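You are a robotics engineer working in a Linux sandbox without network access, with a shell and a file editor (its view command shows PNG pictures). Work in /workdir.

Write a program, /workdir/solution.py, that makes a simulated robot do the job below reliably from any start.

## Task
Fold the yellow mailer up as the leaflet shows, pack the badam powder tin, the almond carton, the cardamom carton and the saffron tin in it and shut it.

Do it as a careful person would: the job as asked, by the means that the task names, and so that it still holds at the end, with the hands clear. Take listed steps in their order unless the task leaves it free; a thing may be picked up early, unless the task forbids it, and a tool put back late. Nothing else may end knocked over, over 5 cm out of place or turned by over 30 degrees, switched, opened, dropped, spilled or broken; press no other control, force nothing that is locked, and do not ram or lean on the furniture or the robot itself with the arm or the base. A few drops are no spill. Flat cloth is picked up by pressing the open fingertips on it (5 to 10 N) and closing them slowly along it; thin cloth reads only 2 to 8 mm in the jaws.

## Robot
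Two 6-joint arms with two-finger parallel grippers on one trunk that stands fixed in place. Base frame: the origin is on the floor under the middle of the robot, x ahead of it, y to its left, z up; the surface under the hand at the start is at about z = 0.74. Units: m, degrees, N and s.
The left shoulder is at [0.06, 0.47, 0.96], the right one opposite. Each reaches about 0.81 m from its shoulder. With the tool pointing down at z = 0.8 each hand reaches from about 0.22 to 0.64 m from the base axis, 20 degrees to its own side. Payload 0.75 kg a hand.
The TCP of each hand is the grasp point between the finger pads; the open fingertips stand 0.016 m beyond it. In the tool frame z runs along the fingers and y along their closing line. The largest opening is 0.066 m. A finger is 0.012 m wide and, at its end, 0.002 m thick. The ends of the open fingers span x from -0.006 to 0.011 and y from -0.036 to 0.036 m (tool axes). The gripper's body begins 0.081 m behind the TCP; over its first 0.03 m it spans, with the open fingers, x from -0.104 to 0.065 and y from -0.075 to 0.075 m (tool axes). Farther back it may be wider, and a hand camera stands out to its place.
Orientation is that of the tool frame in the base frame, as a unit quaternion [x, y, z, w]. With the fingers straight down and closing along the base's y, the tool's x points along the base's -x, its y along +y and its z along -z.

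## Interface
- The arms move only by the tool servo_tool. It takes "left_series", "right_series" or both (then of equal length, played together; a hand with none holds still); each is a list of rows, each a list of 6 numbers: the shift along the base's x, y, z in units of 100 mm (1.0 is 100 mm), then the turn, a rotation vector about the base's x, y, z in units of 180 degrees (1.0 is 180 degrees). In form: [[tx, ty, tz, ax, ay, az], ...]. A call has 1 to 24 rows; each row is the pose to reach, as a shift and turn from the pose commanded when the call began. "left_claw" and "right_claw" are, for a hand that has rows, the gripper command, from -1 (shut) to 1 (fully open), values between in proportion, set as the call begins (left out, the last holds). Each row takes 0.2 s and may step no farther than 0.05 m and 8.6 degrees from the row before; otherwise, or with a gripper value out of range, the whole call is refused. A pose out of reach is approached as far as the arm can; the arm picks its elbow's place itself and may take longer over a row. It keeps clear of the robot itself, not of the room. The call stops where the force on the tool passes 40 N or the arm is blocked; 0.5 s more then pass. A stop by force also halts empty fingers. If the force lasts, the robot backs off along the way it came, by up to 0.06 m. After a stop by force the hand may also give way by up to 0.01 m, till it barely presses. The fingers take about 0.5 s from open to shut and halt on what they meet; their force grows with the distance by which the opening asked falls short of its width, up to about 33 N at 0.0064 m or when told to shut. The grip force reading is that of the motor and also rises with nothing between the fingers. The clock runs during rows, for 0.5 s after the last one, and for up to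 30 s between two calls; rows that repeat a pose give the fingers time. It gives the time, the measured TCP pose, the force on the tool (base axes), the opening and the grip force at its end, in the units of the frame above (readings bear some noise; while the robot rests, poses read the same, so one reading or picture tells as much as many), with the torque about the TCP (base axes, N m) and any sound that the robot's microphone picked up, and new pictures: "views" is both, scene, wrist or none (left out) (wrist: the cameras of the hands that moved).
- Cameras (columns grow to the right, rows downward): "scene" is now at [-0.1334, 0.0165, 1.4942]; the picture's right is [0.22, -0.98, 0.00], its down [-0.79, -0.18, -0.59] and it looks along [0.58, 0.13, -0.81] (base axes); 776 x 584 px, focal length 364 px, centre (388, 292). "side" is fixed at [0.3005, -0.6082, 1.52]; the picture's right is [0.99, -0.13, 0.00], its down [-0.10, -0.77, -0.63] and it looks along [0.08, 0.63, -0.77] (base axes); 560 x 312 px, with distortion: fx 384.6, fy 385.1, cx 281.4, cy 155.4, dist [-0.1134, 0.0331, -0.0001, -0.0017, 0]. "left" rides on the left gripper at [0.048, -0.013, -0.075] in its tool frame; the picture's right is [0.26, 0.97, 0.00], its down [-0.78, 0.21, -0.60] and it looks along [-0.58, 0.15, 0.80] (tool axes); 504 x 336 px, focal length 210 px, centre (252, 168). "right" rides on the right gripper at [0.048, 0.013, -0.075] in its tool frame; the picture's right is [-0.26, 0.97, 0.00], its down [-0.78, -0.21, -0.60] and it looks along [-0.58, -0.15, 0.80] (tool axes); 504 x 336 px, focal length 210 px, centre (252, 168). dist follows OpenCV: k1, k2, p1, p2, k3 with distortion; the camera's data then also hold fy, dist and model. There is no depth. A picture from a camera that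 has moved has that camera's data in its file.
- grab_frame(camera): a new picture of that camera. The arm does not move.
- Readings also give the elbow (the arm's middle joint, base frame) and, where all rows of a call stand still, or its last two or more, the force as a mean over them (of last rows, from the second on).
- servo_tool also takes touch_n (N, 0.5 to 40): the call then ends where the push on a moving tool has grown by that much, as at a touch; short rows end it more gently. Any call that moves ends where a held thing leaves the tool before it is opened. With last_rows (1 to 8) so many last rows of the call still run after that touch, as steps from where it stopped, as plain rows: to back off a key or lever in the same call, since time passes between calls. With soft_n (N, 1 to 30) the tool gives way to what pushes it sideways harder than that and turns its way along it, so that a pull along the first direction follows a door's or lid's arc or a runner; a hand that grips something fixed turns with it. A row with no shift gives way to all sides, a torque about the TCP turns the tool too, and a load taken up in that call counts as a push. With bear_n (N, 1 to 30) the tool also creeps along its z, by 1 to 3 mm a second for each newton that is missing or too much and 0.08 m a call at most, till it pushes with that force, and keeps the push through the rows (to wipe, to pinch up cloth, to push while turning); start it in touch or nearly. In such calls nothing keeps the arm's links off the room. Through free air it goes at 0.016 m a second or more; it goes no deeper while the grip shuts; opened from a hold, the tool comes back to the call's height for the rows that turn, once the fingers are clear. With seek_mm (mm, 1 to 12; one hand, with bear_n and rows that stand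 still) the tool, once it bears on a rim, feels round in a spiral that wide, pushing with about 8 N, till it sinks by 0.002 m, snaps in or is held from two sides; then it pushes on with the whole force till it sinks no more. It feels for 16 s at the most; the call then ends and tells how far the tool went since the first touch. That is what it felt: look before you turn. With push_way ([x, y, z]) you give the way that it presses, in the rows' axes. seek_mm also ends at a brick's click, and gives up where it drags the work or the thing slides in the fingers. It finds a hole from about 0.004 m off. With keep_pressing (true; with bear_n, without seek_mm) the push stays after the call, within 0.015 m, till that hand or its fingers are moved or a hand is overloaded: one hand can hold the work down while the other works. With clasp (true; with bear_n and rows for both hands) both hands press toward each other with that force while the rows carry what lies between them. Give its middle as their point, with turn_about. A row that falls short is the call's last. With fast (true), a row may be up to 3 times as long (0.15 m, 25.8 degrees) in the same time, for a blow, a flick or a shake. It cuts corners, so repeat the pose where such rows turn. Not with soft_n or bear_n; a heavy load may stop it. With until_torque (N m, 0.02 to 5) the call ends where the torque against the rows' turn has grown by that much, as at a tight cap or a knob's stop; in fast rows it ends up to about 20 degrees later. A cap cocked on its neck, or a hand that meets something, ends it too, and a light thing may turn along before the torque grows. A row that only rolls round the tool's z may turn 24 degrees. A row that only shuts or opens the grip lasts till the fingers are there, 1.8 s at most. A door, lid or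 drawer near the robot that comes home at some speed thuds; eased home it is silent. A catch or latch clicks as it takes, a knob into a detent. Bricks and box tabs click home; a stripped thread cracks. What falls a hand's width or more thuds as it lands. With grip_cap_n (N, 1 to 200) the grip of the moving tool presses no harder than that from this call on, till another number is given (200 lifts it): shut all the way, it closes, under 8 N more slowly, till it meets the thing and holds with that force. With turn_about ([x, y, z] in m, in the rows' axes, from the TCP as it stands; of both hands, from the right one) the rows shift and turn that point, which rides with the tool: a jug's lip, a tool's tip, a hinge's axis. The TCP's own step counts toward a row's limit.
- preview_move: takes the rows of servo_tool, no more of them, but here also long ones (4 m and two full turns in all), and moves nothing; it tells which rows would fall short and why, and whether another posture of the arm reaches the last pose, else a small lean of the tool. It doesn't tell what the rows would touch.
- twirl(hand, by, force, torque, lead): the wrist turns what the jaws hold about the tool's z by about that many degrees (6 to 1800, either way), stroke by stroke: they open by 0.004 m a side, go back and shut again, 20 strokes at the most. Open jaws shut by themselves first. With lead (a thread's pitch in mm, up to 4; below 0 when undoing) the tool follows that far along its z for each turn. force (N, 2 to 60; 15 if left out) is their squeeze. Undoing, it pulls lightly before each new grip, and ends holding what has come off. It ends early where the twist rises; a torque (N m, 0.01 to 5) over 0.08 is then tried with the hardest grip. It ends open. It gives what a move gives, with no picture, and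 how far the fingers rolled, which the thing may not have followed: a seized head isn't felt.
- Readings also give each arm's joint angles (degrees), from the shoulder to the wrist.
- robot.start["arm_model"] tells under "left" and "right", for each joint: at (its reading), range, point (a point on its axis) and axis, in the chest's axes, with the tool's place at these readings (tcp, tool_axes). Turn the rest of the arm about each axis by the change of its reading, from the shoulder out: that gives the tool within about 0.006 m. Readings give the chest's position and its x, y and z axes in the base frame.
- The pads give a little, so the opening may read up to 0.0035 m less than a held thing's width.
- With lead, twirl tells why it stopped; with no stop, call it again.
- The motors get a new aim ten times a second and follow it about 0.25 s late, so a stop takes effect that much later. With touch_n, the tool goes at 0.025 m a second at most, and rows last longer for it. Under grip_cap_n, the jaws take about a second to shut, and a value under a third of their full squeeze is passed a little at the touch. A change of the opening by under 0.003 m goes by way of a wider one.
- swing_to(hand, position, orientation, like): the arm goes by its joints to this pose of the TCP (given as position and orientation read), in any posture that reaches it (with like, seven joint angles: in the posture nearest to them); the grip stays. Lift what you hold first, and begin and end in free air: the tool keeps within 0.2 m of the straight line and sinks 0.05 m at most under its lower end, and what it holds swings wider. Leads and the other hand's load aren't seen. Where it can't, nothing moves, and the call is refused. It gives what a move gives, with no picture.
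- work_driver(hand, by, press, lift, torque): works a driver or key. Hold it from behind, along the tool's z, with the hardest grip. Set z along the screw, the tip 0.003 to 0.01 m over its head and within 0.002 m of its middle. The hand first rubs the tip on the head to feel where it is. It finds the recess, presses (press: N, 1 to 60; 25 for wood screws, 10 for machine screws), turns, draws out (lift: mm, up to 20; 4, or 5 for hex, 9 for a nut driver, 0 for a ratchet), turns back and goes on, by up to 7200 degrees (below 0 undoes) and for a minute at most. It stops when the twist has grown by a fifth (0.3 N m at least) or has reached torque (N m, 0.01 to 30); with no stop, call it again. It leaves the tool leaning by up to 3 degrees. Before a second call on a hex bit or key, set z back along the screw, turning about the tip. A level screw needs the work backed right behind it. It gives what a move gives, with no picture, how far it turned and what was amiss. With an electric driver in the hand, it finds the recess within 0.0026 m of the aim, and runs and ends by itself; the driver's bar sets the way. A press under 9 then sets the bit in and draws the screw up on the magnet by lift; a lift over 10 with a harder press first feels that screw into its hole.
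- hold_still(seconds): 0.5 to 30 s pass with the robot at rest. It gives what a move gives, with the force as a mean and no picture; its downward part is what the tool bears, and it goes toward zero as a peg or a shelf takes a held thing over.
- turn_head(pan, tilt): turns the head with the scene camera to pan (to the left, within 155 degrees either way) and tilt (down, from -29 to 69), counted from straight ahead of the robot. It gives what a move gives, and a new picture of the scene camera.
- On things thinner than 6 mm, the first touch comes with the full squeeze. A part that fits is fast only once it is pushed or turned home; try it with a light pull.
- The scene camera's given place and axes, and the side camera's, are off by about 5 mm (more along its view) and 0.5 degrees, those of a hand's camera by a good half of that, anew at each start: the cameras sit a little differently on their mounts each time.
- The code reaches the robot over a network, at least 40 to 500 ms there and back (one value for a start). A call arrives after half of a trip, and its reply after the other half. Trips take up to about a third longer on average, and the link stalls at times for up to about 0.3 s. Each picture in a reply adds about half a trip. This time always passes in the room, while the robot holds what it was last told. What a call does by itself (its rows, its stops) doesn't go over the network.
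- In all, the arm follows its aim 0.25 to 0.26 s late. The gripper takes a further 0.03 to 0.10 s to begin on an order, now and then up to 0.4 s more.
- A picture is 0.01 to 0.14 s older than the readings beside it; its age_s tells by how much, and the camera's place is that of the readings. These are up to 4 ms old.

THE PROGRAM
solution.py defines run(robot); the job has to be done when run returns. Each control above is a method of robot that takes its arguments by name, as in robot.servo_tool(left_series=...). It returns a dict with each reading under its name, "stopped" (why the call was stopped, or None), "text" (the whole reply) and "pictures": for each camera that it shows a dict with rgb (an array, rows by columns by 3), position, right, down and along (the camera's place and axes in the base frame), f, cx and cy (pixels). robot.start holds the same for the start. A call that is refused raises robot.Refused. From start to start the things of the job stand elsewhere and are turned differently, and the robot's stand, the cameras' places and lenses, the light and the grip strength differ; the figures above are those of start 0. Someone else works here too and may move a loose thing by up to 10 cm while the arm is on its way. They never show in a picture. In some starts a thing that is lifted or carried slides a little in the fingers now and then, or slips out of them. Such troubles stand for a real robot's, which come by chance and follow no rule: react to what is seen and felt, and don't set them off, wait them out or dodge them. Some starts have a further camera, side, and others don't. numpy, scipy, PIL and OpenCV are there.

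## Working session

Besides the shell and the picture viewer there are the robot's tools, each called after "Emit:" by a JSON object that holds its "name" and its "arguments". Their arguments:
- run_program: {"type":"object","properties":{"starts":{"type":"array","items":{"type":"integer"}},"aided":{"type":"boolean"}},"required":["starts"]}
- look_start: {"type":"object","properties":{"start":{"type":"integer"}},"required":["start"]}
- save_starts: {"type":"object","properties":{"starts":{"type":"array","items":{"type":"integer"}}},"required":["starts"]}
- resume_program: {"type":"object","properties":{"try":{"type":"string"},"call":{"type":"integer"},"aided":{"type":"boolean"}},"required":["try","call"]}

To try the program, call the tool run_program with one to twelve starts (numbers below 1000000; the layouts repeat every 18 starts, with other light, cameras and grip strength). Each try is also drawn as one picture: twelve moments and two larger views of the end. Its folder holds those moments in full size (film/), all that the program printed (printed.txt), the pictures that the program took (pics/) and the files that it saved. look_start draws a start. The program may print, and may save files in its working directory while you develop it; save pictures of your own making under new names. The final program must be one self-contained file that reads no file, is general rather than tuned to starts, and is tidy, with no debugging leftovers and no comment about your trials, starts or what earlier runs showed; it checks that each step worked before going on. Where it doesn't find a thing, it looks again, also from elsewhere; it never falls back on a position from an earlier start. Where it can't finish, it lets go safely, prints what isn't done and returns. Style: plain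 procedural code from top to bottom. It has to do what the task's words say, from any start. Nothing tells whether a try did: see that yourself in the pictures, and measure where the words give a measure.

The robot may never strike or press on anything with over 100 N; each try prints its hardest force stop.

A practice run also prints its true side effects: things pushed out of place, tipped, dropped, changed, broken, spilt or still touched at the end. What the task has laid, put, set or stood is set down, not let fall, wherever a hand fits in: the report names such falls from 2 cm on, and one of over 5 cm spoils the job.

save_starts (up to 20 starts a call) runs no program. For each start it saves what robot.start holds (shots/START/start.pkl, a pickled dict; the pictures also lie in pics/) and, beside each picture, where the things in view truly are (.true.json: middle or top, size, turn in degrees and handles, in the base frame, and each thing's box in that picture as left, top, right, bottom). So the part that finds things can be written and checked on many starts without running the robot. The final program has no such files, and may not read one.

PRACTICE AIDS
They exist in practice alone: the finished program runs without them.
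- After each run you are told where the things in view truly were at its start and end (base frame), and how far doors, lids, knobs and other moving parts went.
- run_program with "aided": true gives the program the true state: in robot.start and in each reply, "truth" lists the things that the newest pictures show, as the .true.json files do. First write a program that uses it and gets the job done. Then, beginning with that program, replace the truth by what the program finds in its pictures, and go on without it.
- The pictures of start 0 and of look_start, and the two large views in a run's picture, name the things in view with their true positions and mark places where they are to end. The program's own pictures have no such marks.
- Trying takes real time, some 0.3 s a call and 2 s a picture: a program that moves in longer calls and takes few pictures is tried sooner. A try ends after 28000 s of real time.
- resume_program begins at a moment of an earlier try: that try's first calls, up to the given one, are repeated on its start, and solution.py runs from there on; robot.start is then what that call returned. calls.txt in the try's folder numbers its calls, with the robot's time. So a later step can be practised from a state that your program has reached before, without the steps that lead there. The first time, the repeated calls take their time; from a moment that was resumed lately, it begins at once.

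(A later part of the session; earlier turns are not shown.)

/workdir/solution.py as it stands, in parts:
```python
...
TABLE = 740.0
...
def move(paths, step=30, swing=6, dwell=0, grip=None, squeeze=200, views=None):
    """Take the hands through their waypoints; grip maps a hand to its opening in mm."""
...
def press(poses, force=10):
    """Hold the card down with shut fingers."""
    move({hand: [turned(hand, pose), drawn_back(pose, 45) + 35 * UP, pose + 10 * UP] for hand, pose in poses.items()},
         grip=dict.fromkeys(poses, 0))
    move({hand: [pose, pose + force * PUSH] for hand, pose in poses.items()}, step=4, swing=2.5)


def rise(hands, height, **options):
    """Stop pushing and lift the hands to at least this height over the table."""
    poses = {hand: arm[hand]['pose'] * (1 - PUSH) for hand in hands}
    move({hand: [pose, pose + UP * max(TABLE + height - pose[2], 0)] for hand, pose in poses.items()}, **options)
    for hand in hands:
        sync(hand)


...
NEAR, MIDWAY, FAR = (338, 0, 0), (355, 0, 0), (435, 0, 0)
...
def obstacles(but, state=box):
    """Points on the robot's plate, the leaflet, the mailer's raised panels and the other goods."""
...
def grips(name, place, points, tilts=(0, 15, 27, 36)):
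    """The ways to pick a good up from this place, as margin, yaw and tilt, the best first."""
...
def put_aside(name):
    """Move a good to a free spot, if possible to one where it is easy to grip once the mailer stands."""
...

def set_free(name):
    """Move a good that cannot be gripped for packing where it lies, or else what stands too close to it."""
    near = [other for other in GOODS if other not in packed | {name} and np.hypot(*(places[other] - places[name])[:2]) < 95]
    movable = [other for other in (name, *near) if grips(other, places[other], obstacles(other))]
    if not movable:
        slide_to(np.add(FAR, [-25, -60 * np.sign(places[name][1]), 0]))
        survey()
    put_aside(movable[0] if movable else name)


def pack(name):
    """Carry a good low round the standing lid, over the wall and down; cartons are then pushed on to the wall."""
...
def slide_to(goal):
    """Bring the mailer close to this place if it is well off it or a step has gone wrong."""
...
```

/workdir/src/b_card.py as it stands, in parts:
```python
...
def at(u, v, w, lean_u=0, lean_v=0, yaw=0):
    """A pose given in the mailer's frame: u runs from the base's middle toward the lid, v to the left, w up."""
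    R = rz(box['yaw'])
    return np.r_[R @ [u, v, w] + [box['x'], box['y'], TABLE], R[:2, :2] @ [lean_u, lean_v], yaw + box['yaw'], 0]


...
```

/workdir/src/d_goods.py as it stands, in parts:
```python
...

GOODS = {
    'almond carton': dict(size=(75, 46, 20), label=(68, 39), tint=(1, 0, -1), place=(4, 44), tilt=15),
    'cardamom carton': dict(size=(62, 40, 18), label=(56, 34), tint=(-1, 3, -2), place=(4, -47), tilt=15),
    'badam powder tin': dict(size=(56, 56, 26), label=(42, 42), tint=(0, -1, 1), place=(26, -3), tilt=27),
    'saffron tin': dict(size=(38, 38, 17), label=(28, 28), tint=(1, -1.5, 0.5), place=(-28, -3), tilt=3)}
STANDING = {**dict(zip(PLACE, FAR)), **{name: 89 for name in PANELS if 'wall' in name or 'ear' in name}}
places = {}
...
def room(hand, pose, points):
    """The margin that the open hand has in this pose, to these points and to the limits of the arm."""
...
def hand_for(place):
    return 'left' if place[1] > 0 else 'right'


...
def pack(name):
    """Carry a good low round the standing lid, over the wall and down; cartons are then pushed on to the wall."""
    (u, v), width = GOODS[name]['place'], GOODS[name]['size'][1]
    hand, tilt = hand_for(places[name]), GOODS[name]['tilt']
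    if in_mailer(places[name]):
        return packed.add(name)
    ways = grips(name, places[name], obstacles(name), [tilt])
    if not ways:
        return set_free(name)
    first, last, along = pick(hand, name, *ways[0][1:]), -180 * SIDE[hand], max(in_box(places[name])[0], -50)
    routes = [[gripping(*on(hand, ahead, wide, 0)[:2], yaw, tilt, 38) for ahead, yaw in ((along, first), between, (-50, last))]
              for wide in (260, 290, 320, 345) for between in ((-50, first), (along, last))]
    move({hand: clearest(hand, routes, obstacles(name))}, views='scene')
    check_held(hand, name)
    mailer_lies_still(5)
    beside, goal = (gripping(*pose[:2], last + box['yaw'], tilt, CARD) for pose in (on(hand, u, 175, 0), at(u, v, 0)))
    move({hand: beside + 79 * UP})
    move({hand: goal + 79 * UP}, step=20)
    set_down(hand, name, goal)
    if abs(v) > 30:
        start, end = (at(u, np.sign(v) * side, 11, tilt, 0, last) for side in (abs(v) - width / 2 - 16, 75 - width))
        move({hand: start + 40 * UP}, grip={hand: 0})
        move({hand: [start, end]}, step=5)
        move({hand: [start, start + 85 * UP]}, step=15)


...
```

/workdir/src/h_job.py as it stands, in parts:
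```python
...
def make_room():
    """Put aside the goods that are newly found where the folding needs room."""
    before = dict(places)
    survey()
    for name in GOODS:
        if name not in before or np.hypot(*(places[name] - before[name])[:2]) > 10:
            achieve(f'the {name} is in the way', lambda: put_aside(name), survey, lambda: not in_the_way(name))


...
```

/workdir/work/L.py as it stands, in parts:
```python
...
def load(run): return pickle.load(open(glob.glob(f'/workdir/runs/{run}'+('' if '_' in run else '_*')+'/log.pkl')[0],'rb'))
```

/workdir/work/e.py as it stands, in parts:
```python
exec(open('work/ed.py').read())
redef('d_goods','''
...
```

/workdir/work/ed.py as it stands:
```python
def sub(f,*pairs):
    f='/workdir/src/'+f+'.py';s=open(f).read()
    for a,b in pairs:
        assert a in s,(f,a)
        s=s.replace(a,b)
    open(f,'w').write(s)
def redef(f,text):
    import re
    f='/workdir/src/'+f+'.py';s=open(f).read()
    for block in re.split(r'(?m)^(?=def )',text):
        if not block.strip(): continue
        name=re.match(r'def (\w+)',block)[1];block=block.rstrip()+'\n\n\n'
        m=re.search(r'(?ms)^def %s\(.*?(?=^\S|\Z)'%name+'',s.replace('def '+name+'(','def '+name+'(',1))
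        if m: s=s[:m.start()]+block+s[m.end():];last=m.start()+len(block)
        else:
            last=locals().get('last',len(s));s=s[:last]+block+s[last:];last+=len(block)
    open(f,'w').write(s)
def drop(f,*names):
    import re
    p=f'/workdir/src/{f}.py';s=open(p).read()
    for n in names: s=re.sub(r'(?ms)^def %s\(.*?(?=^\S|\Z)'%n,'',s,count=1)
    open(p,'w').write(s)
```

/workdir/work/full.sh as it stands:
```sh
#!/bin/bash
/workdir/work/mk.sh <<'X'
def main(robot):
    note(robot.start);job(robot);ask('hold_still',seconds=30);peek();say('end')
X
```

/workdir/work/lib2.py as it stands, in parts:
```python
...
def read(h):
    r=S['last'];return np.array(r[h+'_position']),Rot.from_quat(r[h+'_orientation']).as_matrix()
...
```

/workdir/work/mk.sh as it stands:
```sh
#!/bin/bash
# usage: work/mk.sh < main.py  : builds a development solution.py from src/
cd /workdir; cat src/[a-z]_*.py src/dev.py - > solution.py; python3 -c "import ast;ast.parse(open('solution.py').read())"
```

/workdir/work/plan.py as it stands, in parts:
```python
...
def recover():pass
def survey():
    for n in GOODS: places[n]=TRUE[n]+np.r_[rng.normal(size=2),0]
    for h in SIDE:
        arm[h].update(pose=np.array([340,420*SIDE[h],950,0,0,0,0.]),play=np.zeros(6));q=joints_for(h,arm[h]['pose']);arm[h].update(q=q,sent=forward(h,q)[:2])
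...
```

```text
truly, at the start (base frame, m): yellow mailer middle [0.303, 0.01, 0.741], turned -88.0 degrees; badam powder tin middle [0.39, 0.343, 0.753], turned -42.0 degrees; yellow mailer inside top [0.307, 0.011, 0.743], turned -88.0 degrees; almond carton middle [0.543, 0.243, 0.75], turned 58.0 degrees; cardamom carton middle [0.411, -0.322, 0.749], turned 91.0 degrees; saffron tin middle [0.254, -0.285, 0.748], turned 116.0 degrees; yellow mailer left back ear middle [0.394, 0.149, 0.741], turned to 0.0 degrees (shut 90.0, open 0.0); yellow mailer right wall top middle [0.309, -0.164, 0.741], turned to 0.0 degrees (shut 90.0, open 0.0); yellow mailer right outer wall middle [0.308, -0.129, 0.741], turned to 0.0 degrees (shut 90.0, open 0.0); yellow mailer right inner wall middle [0.31, -0.199, 0.741], turned to 0.0 degrees (shut 90.0, open 0.0); yellow mailer left outer wall middle [0.298, 0.15, 0.741], turned to 0.0 degrees (shut 90.0, open 0.0); yellow mailer left wall top middle [0.296, 0.185, 0.741], turned to 0.0 degrees (shut 90.0, open 0.0); yellow mailer left inner wall middle [0.295, 0.22, 0.741], turned to 0.0 degrees (shut 90.0, open 0.0); yellow mailer right back ear middle [0.404, -0.121, 0.741], turned to 0.0 degrees (shut 90.0, open 0.0); yellow mailer left lid wing middle [0.494, 0.138, 0.741], turned to 0.0 degrees (shut 90.0, open 0.0); yellow mailer right front ear middle [0.211, -0.128, 0.741], turned to -0.0 degrees (shut 90.0, open 0.0)
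truly, at the end (base frame, m): yellow mailer middle [0.435, 0.0, 0.741], turned -90.0 degrees; badam powder tin middle [0.458, -0.003, 0.756], turned -103.0 degrees; yellow mailer inside top [0.439, 0.0, 0.743], turned -90.0 degrees; almond carton middle [0.439, 0.063, 0.753], turned 175.0 degrees; cardamom carton middle [0.437, -0.066, 0.752], turned -2.0 degrees; saffron tin middle [0.404, -0.004, 0.751], turned -64.0 degrees; yellow mailer right wall top middle [0.435, -0.105, 0.804], turned to 94.0 degrees (shut 90.0, open 0.0); yellow mailer left wall top middle [0.435, 0.105, 0.804], turned to 92.3 degrees (shut 90.0, open 0.0); yellow mailer right outer wall middle [0.435, -0.108, 0.773], turned to 89.6 degrees (shut 90.0, open 0.0); yellow mailer left outer wall middle [0.435, 0.109, 0.773], turned to 89.6 degrees (shut 90.0, open 0.0); yellow mailer right lid wing middle [0.434, -0.097, 0.779], turned to 88.6 degrees (shut 90.0, open 0.0); yellow mailer right front ear middle [0.397, -0.105, 0.773], turned to 89.6 degrees (shut 90.0, open 0.0); yellow mailer left front ear middle [0.398, 0.105, 0.773], turned to 89.6 degrees (shut 90.0, open 0.0); yellow mailer left lid wing middle [0.435, 0.098, 0.779], turned to 88.4 degrees (shut 90.0, open 0.0); yellow mailer right inner wall middle [0.435, -0.101, 0.773], turned to 85.7 degrees (shut 90.0, open 0.0); yellow mailer left inner wall middle [0.435, 0.102, 0.773], turned to 87.7 degrees (shut 90.0, open 0.0)
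truly, parts that move: yellow mailer left back ear turns from 90 (shut) to 0 (open) degrees: 0 at the start, -21.2 to 129.5 on the way, 89.6 at the end; yellow mailer right wall top turns from 90 (shut) to 0 (open) degrees: 0 at the start, -0.5 to 99.7 on the way, 94 at the end; yellow mailer right outer wall turns from 90 (shut) to 0 (open) degrees: 0 at the start, -3 to 90.4 on the way, 89.6 at the end; yellow mailer right inner wall turns from 90 (shut) to 0 (open) degrees: 0 at the start, -0.1 to 109.6 on the way, 85.7 at the end; yellow mailer left outer wall turns from 90 (shut) to 0 (open) degrees: 0 at the start, -2.2 to 93.5 on the way, 89.6 at the end; yellow mailer left wall top turns from 90 (shut) to 0 (open) degrees: 0 at the start, -0.8 to 99.1 on the way, 92.3 at the end; yellow mailer left inner wall turns from 90 (shut) to 0 (open) degrees: 0 at the start, 0 to 112 on the way, 87.7 at the end; yellow mailer right back ear turns from 90 (shut) to 0 (open) degrees: 0 at the start, -7.9 to 132.2 on the way, 89.6 at the end
The mailer is folded, packed and shut.

start 509: the program ran to its end; ended at 1459 s after 506 calls; force stops 1, the hardest at 40 N; side effects: none; picture: runs/088_start509/film.png
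truly, at the start (base frame, m): yellow mailer middle [0.323, -0.087, 0.741], turned -120.0 degrees; badam powder tin middle [0.318, 0.184, 0.753], turned -34.0 degrees; yellow mailer inside top [0.326, -0.089, 0.743], turned -120.0 degrees; almond carton middle [0.527, 0.165, 0.75], turned 106.0 degrees; cardamom carton middle [0.382, -0.393, 0.749], turned 106.0 degrees; saffron tin middle [0.623, -0.295, 0.748], turned 113.0 degrees; yellow mailer right lid wing middle [0.433, -0.289, 0.741], turned to 0.0 degrees (shut 90.0, open 0.0); yellow mailer right back ear middle [0.34, -0.252, 0.741], turned to 0.0 degrees (shut 90.0, open 0.0); yellow mailer lid middle [0.491, -0.183, 0.741], turned to -0.0 degrees (shut 90.0, open 0.0); yellow mailer back wall middle [0.408, -0.136, 0.741], turned to -0.0 degrees (shut 90.0, open 0.0); yellow mailer tuck flap middle [0.572, -0.229, 0.741], turned to -0.0 degrees (shut 90.0, open 0.0); yellow mailer left front ear middle [0.306, 0.078, 0.741], turned to -0.0 degrees (shut 90.0, open 0.0); yellow mailer right outer wall middle [0.253, -0.208, 0.741], turned to 0.0 degrees (shut 90.0, open 0.0); yellow mailer right wall top middle [0.236, -0.239, 0.741], turned to 0.0 degrees (shut 90.0, open 0.0); yellow mailer right inner wall middle [0.219, -0.268, 0.741], turned to 0.0 degrees (shut 90.0, open 0.0); yellow mailer front wall middle [0.238, -0.038, 0.741], turned to 0.0 degrees (shut 90.0, open 0.0)
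truly, at the end (base frame, m): yellow mailer middle [0.439, -0.004, 0.741], turned -89.0 degrees; badam powder tin middle [0.466, -0.009, 0.756], turned -97.0 degrees; yellow mailer inside top [0.443, -0.004, 0.743], turned -89.0 degrees; almond carton middle [0.443, 0.058, 0.753], turned -2.0 degrees; cardamom carton middle [0.445, -0.071, 0.752], turned -176.0 degrees; saffron tin middle [0.409, -0.007, 0.751], turned 113.0 degrees; yellow mailer left wall top middle [0.438, 0.101, 0.804], turned to 92.8 degrees (shut 90.0, open 0.0); yellow mailer right wall top middle [0.441, -0.109, 0.804], turned to 94.8 degrees (shut 90.0, open 0.0); yellow mailer left outer wall middle [0.437, 0.105, 0.773], turned to 89.6 degrees (shut 90.0, open 0.0); yellow mailer right outer wall middle [0.441, -0.112, 0.773], turned to 89.6 degrees (shut 90.0, open 0.0); yellow mailer left lid wing middle [0.437, 0.094, 0.779], turned to 88.5 degrees (shut 90.0, open 0.0); yellow mailer left front ear middle [0.4, 0.101, 0.773], turned to 89.6 degrees (shut 90.0, open 0.0); yellow mailer right front ear middle [0.403, -0.109, 0.773], turned to 89.6 degrees (shut 90.0, open 0.0); yellow mailer left inner wall middle [0.438, 0.098, 0.773], turned to 87.0 degrees (shut 90.0, open 0.0); yellow mailer right lid wing middle [0.44, -0.101, 0.779], turned to 88.8 degrees (shut 90.0, open 0.0); yellow mailer right inner wall middle [0.441, -0.105, 0.773], turned to 84.7 degrees (shut 90.0, open 0.0)
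truly, parts that move: yellow mailer right lid wing turns from 90 (shut) to 0 (open) degrees: 0 at the start, -5.8 to 92.6 on the way, 88.8 at the end; yellow mailer right back ear turns from 90 (shut) to 0 (open) degrees: 0 at the start, -7.7 to 132.9 on the way, 89.6 at the end; yellow mailer lid turns from 90 (shut) to 0 (open) degrees: -0 at the start, -0.7 to 90.9 on the way, 90.8 at the end; yellow mailer back wall turns from 90 (shut) to 0 (open) degrees: -0 at the start, -0 to 101.2 on the way, 86.5 at the end; yellow mailer tuck flap turns from 90 (shut) to 0 (open) degrees: -0 at the start, -0 to 120.7 on the way, 88.8 at the end; yellow mailer left front ear turns from 90 (shut) to 0 (open) degrees: -0 at the start, -27.9 to 140.2 on the way, 89.6 at the end; yellow mailer right outer wall turns from 90 (shut) to 0 (open) degrees: 0 at the start, -3.1 to 90.4 on the way, 89.6 at the end; yellow mailer right wall top turns from 90 (shut) to 0 (open) degrees: 0 at the start, -0.8 to 99.7 on the way, 94.8 at the end
The mailer is folded, packed and shut.

start 510: the program ran to its end; ended at 1358 s after 434 calls; force stops 0; side effects: none; picture: runs/088_start510/film.png
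truly, at the start (base frame, m): yellow mailer middle [0.31, -0.021, 0.741], turned -79.0 degrees; badam powder tin middle [0.255, 0.283, 0.753], turned -114.0 degrees; yellow mailer inside top [0.314, -0.02, 0.743], turned -79.0 degrees; almond carton middle [0.404, 0.254, 0.75], turned -47.0 degrees; cardamom carton middle [0.474, -0.194, 0.749], turned -117.0 degrees; saffron tin middle [0.357, -0.337, 0.748], turned -53.0 degrees; yellow mailer right wall top middle [0.344, -0.193, 0.741], turned to 0.0 degrees (shut 90.0, open 0.0); yellow mailer right inner wall middle [0.35, -0.226, 0.741], turned to 0.0 degrees (shut 90.0, open 0.0); yellow mailer right outer wall middle [0.337, -0.158, 0.741], turned to 0.0 degrees (shut 90.0, open 0.0); yellow mailer right back ear middle [0.431, -0.135, 0.741], turned to 0.0 degrees (shut 90.0, open 0.0); yellow mailer right front ear middle [0.241, -0.172, 0.741], turned to -0.0 degrees (shut 90.0, open 0.0); yellow mailer left wall top middle [0.277, 0.151, 0.741], turned to 0.0 degrees (shut 90.0, open 0.0); yellow mailer left inner wall middle [0.271, 0.184, 0.741], turned to 0.0 degrees (shut 90.0, open 0.0); yellow mailer left outer wall middle [0.284, 0.116, 0.741], turned to 0.0 degrees (shut 90.0, open 0.0); yellow mailer left back ear middle [0.38, 0.13, 0.741], turned to 0.0 degrees (shut 90.0, open 0.0); yellow mailer right lid wing middle [0.526, -0.102, 0.741], turned to 0.0 degrees (shut 90.0, open 0.0)
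truly, at the end (base frame, m): yellow mailer middle [0.437, 0.002, 0.741], turned -90.0 degrees; badam powder tin middle [0.462, -0.001, 0.756], turned 127.0 degrees; yellow mailer inside top [0.441, 0.002, 0.743], turned -90.0 degrees; almond carton middle [0.44, 0.068, 0.753], turned 175.0 degrees; cardamom carton middle [0.441, -0.065, 0.752], turned -179.0 degrees; saffron tin middle [0.409, -0.001, 0.751], turned 9.0 degrees; yellow mailer left wall top middle [0.437, 0.107, 0.804], turned to 92.1 degrees (shut 90.0, open 0.0); yellow mailer right wall top middle [0.437, -0.103, 0.804], turned to 94.1 degrees (shut 90.0, open 0.0); yellow mailer left outer wall middle [0.437, 0.111, 0.773], turned to 89.6 degrees (shut 90.0, open 0.0); yellow mailer right outer wall middle [0.437, -0.106, 0.773], turned to 89.6 degrees (shut 90.0, open 0.0); yellow mailer right front ear middle [0.399, -0.103, 0.773], turned to 89.6 degrees (shut 90.0, open 0.0); yellow mailer left lid wing middle [0.437, 0.1, 0.779], turned to 88.7 degrees (shut 90.0, open 0.0); yellow mailer right lid wing middle [0.437, -0.095, 0.779], turned to 88.8 degrees (shut 90.0, open 0.0); yellow mailer left inner wall middle [0.437, 0.104, 0.773], turned to 87.6 degrees (shut 90.0, open 0.0); yellow mailer left front ear middle [0.399, 0.107, 0.773], turned to 89.6 degrees (shut 90.0, open 0.0); yellow mailer right inner wall middle [0.437, -0.099, 0.773], turned to 85.4 degrees (shut 90.0, open 0.0)
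truly, parts that move: yellow mailer right wall top turns from 90 (shut) to 0 (open) degrees: 0 at the start, 0 to 99.6 on the way, 94.1 at the end; yellow mailer right inner wall turns from 90 (shut) to 0 (open) degrees: 0 at the start, 0 to 106.1 on the way, 85.4 at the end; yellow mailer right outer wall turns from 90 (shut) to 0 (open) degrees: 0 at the start, -2.1 to 90.4 on the way, 89.6 at the end; yellow mailer right back ear turns from 90 (shut) to 0 (open) degrees: 0 at the start, -7.6 to 134.2 on the way, 89.6 at the end; yellow mailer right front ear turns from 90 (shut) to 0 (open) degrees: -0 at the start, -26.9 to 141.4 on the way, 89.6 at the end; yellow mailer left wall top turns from 90 (shut) to 0 (open) degrees: 0 at the start, -0.8 to 99.3 on the way, 92.1 at the end; yellow mailer left inner wall turns from 90 (shut) to 0 (open) degrees: 0 at the start, -0.3 to 111.5 on the way, 87.6 at the end; yellow mailer left outer wall turns from 90 (shut) to 0 (open) degrees: 0 at the start, -3 to 93.2 on the way, 89.6 at the end
The mailer is folded, packed and shut.

start 413: the program ran to its end; ended at 1217 s after 419 calls; force stops 0; side effects: none; picture: runs/088_start413/film.png
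truly, at the start (base frame, m): yellow mailer middle [0.321, -0.003, 0.741], turned -98.0 degrees; badam powder tin middle [0.38, 0.342, 0.753], turned 95.0 degrees; yellow mailer inside top [0.325, -0.004, 0.743], turned -98.0 degrees; almond carton middle [0.575, 0.343, 0.75], turned 0.0 degrees; cardamom carton middle [0.383, -0.333, 0.749], turned 102.0 degrees; saffron tin middle [0.276, -0.314, 0.748], turned -88.0 degrees; yellow mailer left inner wall middle [0.351, 0.204, 0.741], turned to 0.0 degrees (shut 90.0, open 0.0); yellow mailer left wall top middle [0.346, 0.17, 0.741], turned to 0.0 degrees (shut 90.0, open 0.0); yellow mailer left outer wall middle [0.341, 0.135, 0.741], turned to 0.0 degrees (shut 90.0, open 0.0); yellow mailer left back ear middle [0.436, 0.116, 0.741], turned to 0.0 degrees (shut 90.0, open 0.0); yellow mailer left front ear middle [0.245, 0.144, 0.741], turned to -0.0 degrees (shut 90.0, open 0.0); yellow mailer right outer wall middle [0.301, -0.142, 0.741], turned to 0.0 degrees (shut 90.0, open 0.0); yellow mailer right wall top middle [0.296, -0.176, 0.741], turned to 0.0 degrees (shut 90.0, open 0.0); yellow mailer right back ear middle [0.397, -0.151, 0.741], turned to 0.0 degrees (shut 90.0, open 0.0); yellow mailer right inner wall middle [0.291, -0.21, 0.741], turned to 0.0 degrees (shut 90.0, open 0.0); yellow mailer right front ear middle [0.206, -0.123, 0.741], turned to -0.0 degrees (shut 90.0, open 0.0)
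truly, at the end (base frame, m): yellow mailer middle [0.444, -0.005, 0.741], turned -92.0 degrees; badam powder tin middle [0.47, -0.009, 0.756], turned 33.0 degrees; yellow mailer inside top [0.448, -0.005, 0.743], turned -92.0 degrees; almond carton middle [0.446, 0.058, 0.753], turned -4.0 degrees; cardamom carton middle [0.447, -0.069, 0.752], turned -179.0 degrees; yellow mailer right wall top middle [0.441, -0.11, 0.804], turned to 94.9 degrees (shut 90.0, open 0.0); yellow mailer left wall top middle [0.448, 0.1, 0.804], turned to 92.6 degrees (shut 90.0, open 0.0); yellow mailer right outer wall middle [0.441, -0.114, 0.773], turned to 89.6 degrees (shut 90.0, open 0.0); yellow mailer left outer wall middle [0.448, 0.103, 0.773], turned to 89.6 degrees (shut 90.0, open 0.0); yellow mailer right lid wing middle [0.44, -0.103, 0.779], turned to 87.9 degrees (shut 90.0, open 0.0); yellow mailer right front ear middle [0.403, -0.109, 0.772], turned to 89.6 degrees (shut 90.0, open 0.0); yellow mailer right inner wall middle [0.441, -0.107, 0.773], turned to 85.5 degrees (shut 90.0, open 0.0); yellow mailer left front ear middle [0.411, 0.101, 0.772], turned to 89.6 degrees (shut 90.0, open 0.0); yellow mailer left lid wing middle [0.447, 0.093, 0.779], turned to 88.4 degrees (shut 90.0, open 0.0); yellow mailer left inner wall middle [0.448, 0.097, 0.773], turned to 87.4 degrees (shut 90.0, open 0.0); yellow mailer right back ear middle [0.477, -0.111, 0.771], turned to 89.6 degrees (shut 90.0, open 0.0)
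truly, parts that move: yellow mailer left inner wall turns from 90 (shut) to 0 (open) degrees: 0 at the start, 0 to 109.9 on the way, 87.4 at the end; yellow mailer left wall top turns from 90 (shut) to 0 (open) degrees: 0 at the start, -0.8 to 99.3 on the way, 92.6 at the end; yellow mailer left outer wall turns from 90 (shut) to 0 (open) degrees: 0 at the start, -2.3 to 93.8 on the way, 89.6 at the end; yellow mailer left back ear turns from 90 (shut) to 0 (open) degrees: 0 at the start, -22 to 131.2 on the way, 89.6 at the end; yellow mailer left front ear turns from 90 (shut) to 0 (open) degrees: -0 at the start, -25.7 to 141.7 on the way, 89.6 at the end; yellow mailer right outer wall turns from 90 (shut) to 0 (open) degrees: 0 at the start, -2.2 to 90.4 on the way, 89.6 at the end; yellow mailer right wall top turns from 90 (shut) to 0 (open) degrees: 0 at the start, 0 to 99.6 on the way, 94.9 at the end; yellow mailer right back ear turns from 90 (shut) to 0 (open) degrees: 0 at the start, -8 to 134.5 on the way, 89.6 at the end
The mailer is folded, packed and shut.
```

View /workdir/runs/088_start501/film.png

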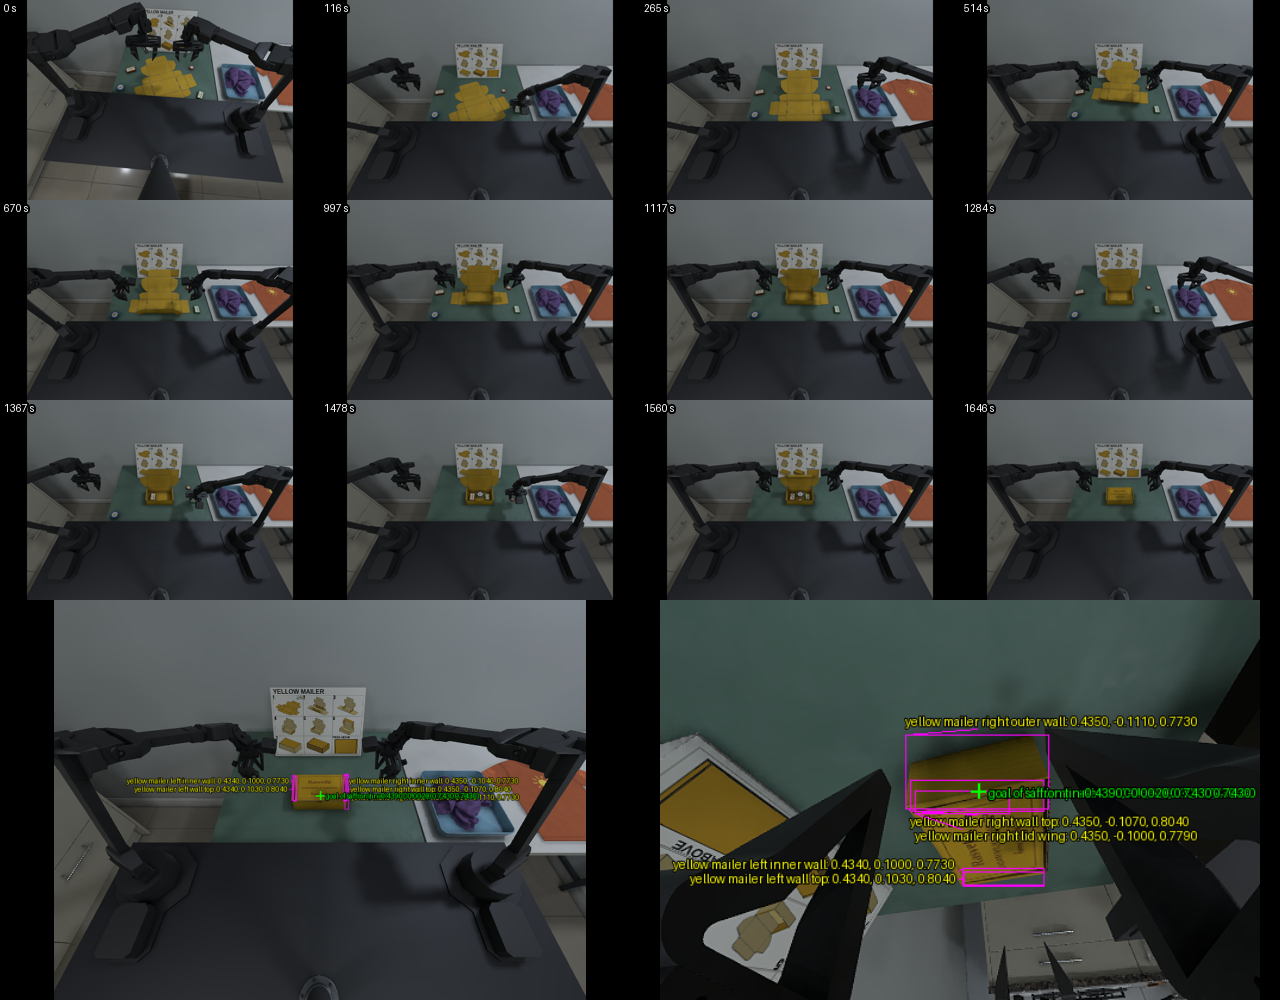

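```bash
cd /workdir && cp solution.py old/solution_088.py && cp -r src old/src_088; grep -h " over " runs/087_start401/out.txt | cut -c1-150; ls runs/088_start501; head -5 runs/088_start501/calls.txt | cut -c1-250; grep -il "stop" runs/088_*/calls.txt; grep -i "force\|blocked" runs/088_*/calls.txt | cut -c1-260 | head -20
```

```text
116 over fw:144 lfe:-20 rfe:-19 y:-13 | l off -9 -5 4 F31 w24.7 
139 over lbe:-5 l:4 rlw:-6 x:339 y:-12 | r off 2 0 7 F13 w2.4 
233 over liw:13 lwt:99 | l off -1 -2 2 F16 w50.2 
289 over riw:12 rwt:99 | r off 0 2 2 F14 w50.0 
calls.txt
film
film.png
pics
printed.txt
solution.py
1 1.0 s swing_to
2 2.0 s swing_to
3 5.5 s servo_tool
4 7.0 s turn_head
5 11.9 s servo_tool
```

```bash
cd /workdir && ls runs/088_start501/pics | tail -8; ls runs/088_start501/film; cat > work/ends.py <<'E'
import sys,glob,json,cv2,numpy as np
rows=[]
for d in sorted(glob.glob(f'/workdir/runs/{sys.argv[1]}_*')):
    tiles=[]
    for cam,half in (('scene',(62,46)),('left',(110,82))):
        f=sorted(glob.glob(d+f'/pics/*_{cam}.png'))[-1];im=cv2.imread(f);c=json.load(open(f[:-4]+'.json'))
        p=np.array([0.44,0,0.78])-c['position'];x,y,z=[p@np.array(c[k]) for k in('right','down','along')]
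        u,v=c['cx']+c['f']*x/z,c['cy']+c['f']*y/z
        t=cv2.getRectSubPix(im,(2*half[0],2*half[1]),(float(u),float(v)));t=cv2.resize(t,(260,195),interpolation=cv2.INTER_CUBIC)
        tiles.append(np.clip(t*(170/np.percentile(t,97)),0,255).astype(np.uint8))
    t=np.hstack(tiles);cv2.putText(t,d.split('start')[-1],(4,16),0,0.55,(255,255,255),1);rows.append(t)
while len(rows)%3: rows.append(rows[0]*0)
cv2.imwrite('/workdir/work/a.png',np.vstack([np.hstack(rows[i:i+3]) for i in range(0,len(rows),3)]))
E
python3 work/ends.py 088
```

```text
549_scene.json
549_scene.png
578_left.json
578_left.png
578_right.json
578_right.png
578_scene.json
578_scene.png
00_0s.png
01_116s.png
02_265s.png
03_514s.png
04_670s.png
05_997s.png
06_1117s.png
07_1284s.png
08_1367s.png
09_1478s.png
10_1560s.png
11_1646s.png
```

View /workdir/work/a.png

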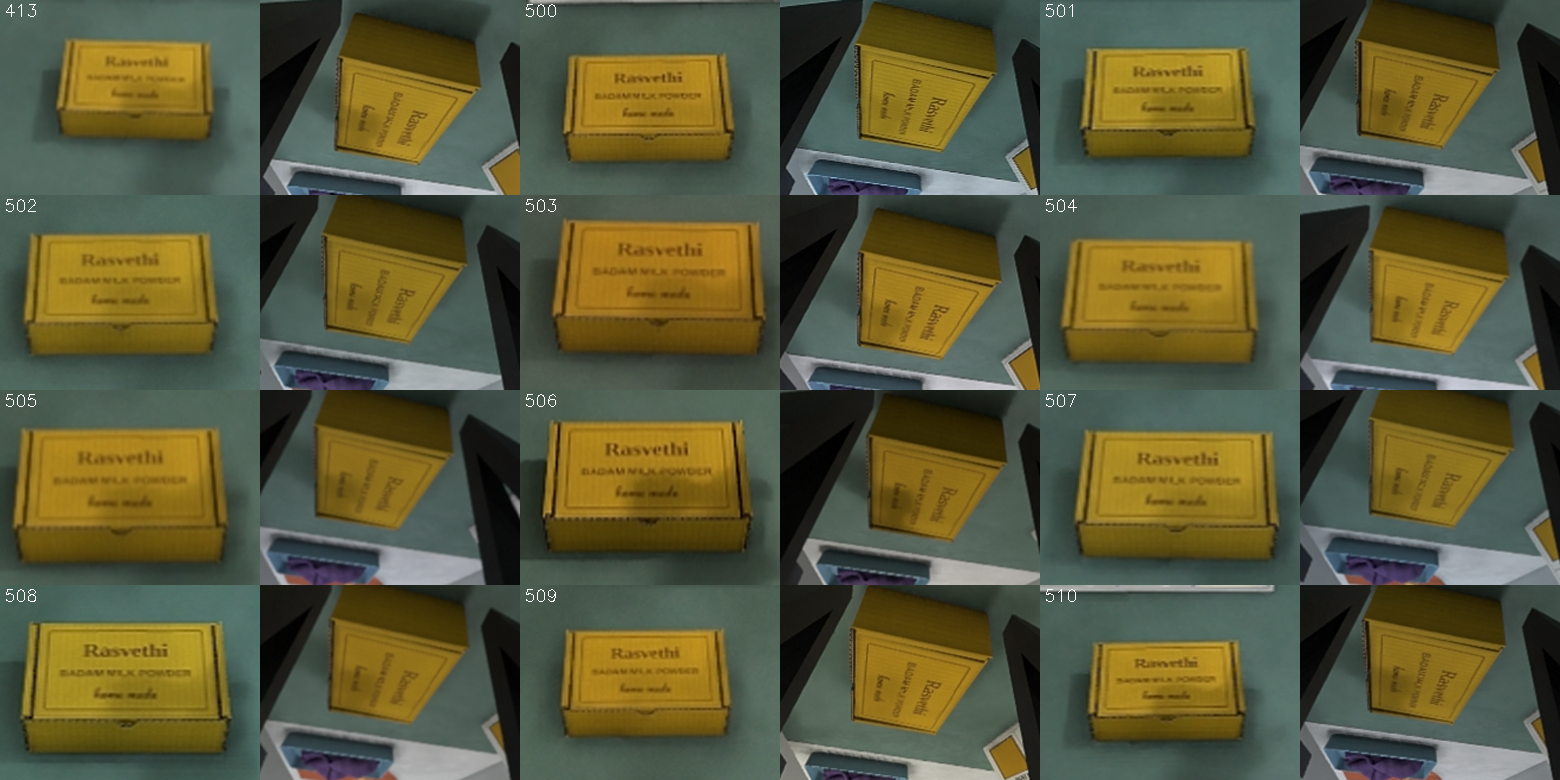

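```bash
cd /workdir && ls runs/088_start413/pics/*.png | tail -14; python3 - <<'E'
import glob,cv2,numpy as np
fs=sorted(glob.glob('/workdir/runs/088_start413/pics/*_left.png'))[-4:]
cv2.imwrite('/workdir/work/a.png',np.vstack([np.hstack([cv2.imread(f) for f in fs[i:i+2]]) for i in (0,2)]))
E
```

```text
runs/088_start413/pics/404_left.png
runs/088_start413/pics/404_right.png
runs/088_start413/pics/404_scene.png
runs/088_start413/pics/405_left.png
runs/088_start413/pics/407_right.png
runs/088_start413/pics/408_left.png
runs/088_start413/pics/408_right.png
runs/088_start413/pics/408_scene.png
runs/088_start413/pics/423_left.png
runs/088_start413/pics/423_right.png
runs/088_start413/pics/423_scene.png
runs/088_start413/pics/452_left.png
runs/088_start413/pics/452_right.png
runs/088_start413/pics/452_scene.png
```

View /workdir/work/a.png

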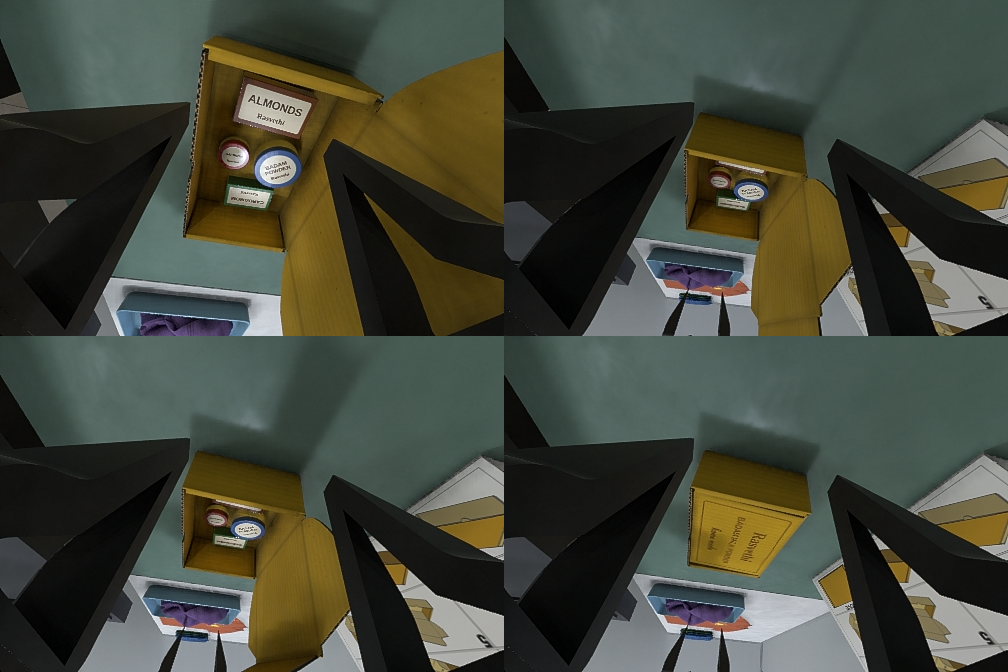

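```bash
cd /workdir && cat > work/t.py <<'E'
exec(open('work/ed.py').read())
s=open('src/d_goods.py').read()
a=s.index("GOODS = {");b=s.index("STANDING =")
s=s[:a]+'''GOODS = {
    'badam powder tin': dict(size=(56, 56, 26), label=(42, 42), tint=(0, -1, 1), place=(26, -3), tilt=27, push=-1),
    'almond carton': dict(size=(75, 46, 20), label=(68, 39), tint=(1, 0, -1), place=(4, 44), tilt=15, push=1),
    'cardamom carton': dict(size=(62, 40, 18), label=(56, 34), tint=(-1, 3, -2), place=(4, 4), tilt=15, push=0),
    'saffron tin': dict(size=(38, 38, 17), label=(28, 28), tint=(1, -1.5, 0.5), place=(-28, -46), tilt=3, push=0)}
'''+s[b:]
open('src/d_goods.py','w').write(s)
sub('d_goods',("over the wall and down; cartons are then pushed on to the wall.","over the wall and down; the first two are then pushed on to a side wall."),
("    hand, tilt = hand_for(places[name]), GOODS[name]['tilt']\n","    hand, tilt, push = hand_for(places[name]), GOODS[name]['tilt'], GOODS[name]['push']\n"),
("""    if abs(v) > 30:
        start, end = (at(u, np.sign(v) * side, 11, tilt, 0, last) for side in (abs(v) - width / 2 - 16, 75 - width))
""","""    if push:
        start, end = (at(u, side, 11, tilt, 0, last) for side in (v - push * (width / 2 + 16), push * (76 - width)))
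"""))
sub('h_job',("""    survey()
    for name in GOODS:
        if name not in before""","""    survey()
    for name in sorted(GOODS, key=lambda name: GOODS[name]['size'], reverse=True):
        if name not in before"""),("where the folding needs room.","where the folding needs room, the largest first."))
E
python3 work/t.py; for s in 0 1 2 3 4 5; do (python3 work/plan.py $s > /tmp/p$s.txt 2>&1 &) ; done; sleep 120; cut -c1-260 /tmp/p[0-5].txt; nproc
```

```text
0 360.0 ok alm>[340 284   0] bad>[516 292   0] saf>[ 504 -312    0] | 3s
1 412.0 ok car>[ 444 -328    0] bad>[516 288   0] saf>[ 544 -264    0] | 3s
2 404.0 ok alm>[528 284   0] car>[ 508 -292   90] saf>[ 360 -280    0] | 3s
3 424.0 ok car>[ 552 -272  135] bad>[348 352   0] | 3s
4 424.0 ok alm>[548 268 135] | 2s
5 304.0 ok alm>[568 264   0] bad>[320 272   0] | 3s
6 424.0 ok alm>[356 300  90] car>[ 520 -280    0] | 3s
7 420.0 ok alm>[548 268 135] | 2s
8 412.0 ok alm>[436 332   0] car>[ 308 -280    0] | saf>[ 576 -352    0] 3s
9 320.0 ok alm>[552 264  90] bad>[308 280   0] | 3s
10 324.0 ok alm>[528 284   0] bad>[356 284   0] | 2s
11 368.0 ok alm>[528 284   0] bad>[352 288   0] | 3s
12 424.0 ok | alm>[540 248   0] 2s
13 424.0 ok bad>[352 288   0] saf>[ 544 -264    0] | 3s
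14 412.0 ok | 2s
15 412.0 ok alm>[444 332   0] saf>[ 544 -264    0] | 3s
16 412.0 ok | 2s
17 408.0 ok | 2s
8 412.0 FAIL the cardamom carton is not in the mailer alm>[436 332   0] shove [ 235. -282.   90.] | there is no way to put the cardamom carton a there is no way to put the cardamom carton a there is no way to put the cardamom carton a there is no way to put th
2
```

```bash
cd /workdir && cat > work/t.py <<'E'
exec(open('work/ed.py').read())
redef('d_goods','''def set_free(name):
    """Move a good that cannot be gripped for packing where it lies, or else what stands too close to it."""
    near = [other for other in GOODS if other not in packed | {name} and np.hypot(*(places[other] - places[name])[:2]) < 95]
    movable = [other for other in (name, *near) if grips(other, places[other], obstacles(other))]
    if not movable and places[name][0] < 285:
        return drag_forward(name)
    if not movable:
        slide_to(np.add(FAR, [-25, -60 * np.sign(places[name][1]), 0]))
        survey()
    put_aside(movable[0] if movable else name)
''')
sub('d_goods',("def set_free(name):",'''def drag_forward(name):
    """Draw a good away from the robot's plate under a fingertip."""
    hand, top = hand_for(places[name]), np.r_[places[name][:2], TABLE + GOODS[name]['size'][2], -20, 0, 0, 0]
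    press({hand: top}, 4)
    move({hand: top + [55, 0, 0, 0, 0, 0, 4]}, step=4)
    rise([hand], 120)


def set_free(name):'''))
E
python3 work/t.py; work/full.sh; tail -8 solution.py
```

```text
    o,t,i=[np.radians(ang(h+n)) for n in(' outer wall',' wall top',' inner wall')]
    return 'tab v%.1f z%.1f g%.0f'%(108.2+63.1*np.cos(o)+6.8*np.cos(o+t)+64.1*np.cos(o+t+i),1.4+63.1*np.sin(o)+6.8*np.sin(o+t)+64.1*np.sin(o+t+i),now['reply'][h+'_gripper_force'])
def find(name):
    t=TRUTH[name];return t['centre'][0]*1000,t['centre'][1]*1000,t['yaw']
def goods():
    print(*['%s %s y%.0f t%s'%(n[:3],in_box(np.array(TRUTH[n]['centre'])*1000).round(),wrapped(TRUTH[n]['yaw']-box['yaw'],180),TRUTH[n]['tilt']) for n in GOODS])
def main(robot):
    note(robot.start);job(robot);ask('hold_still',seconds=30);peek();say('end')
```

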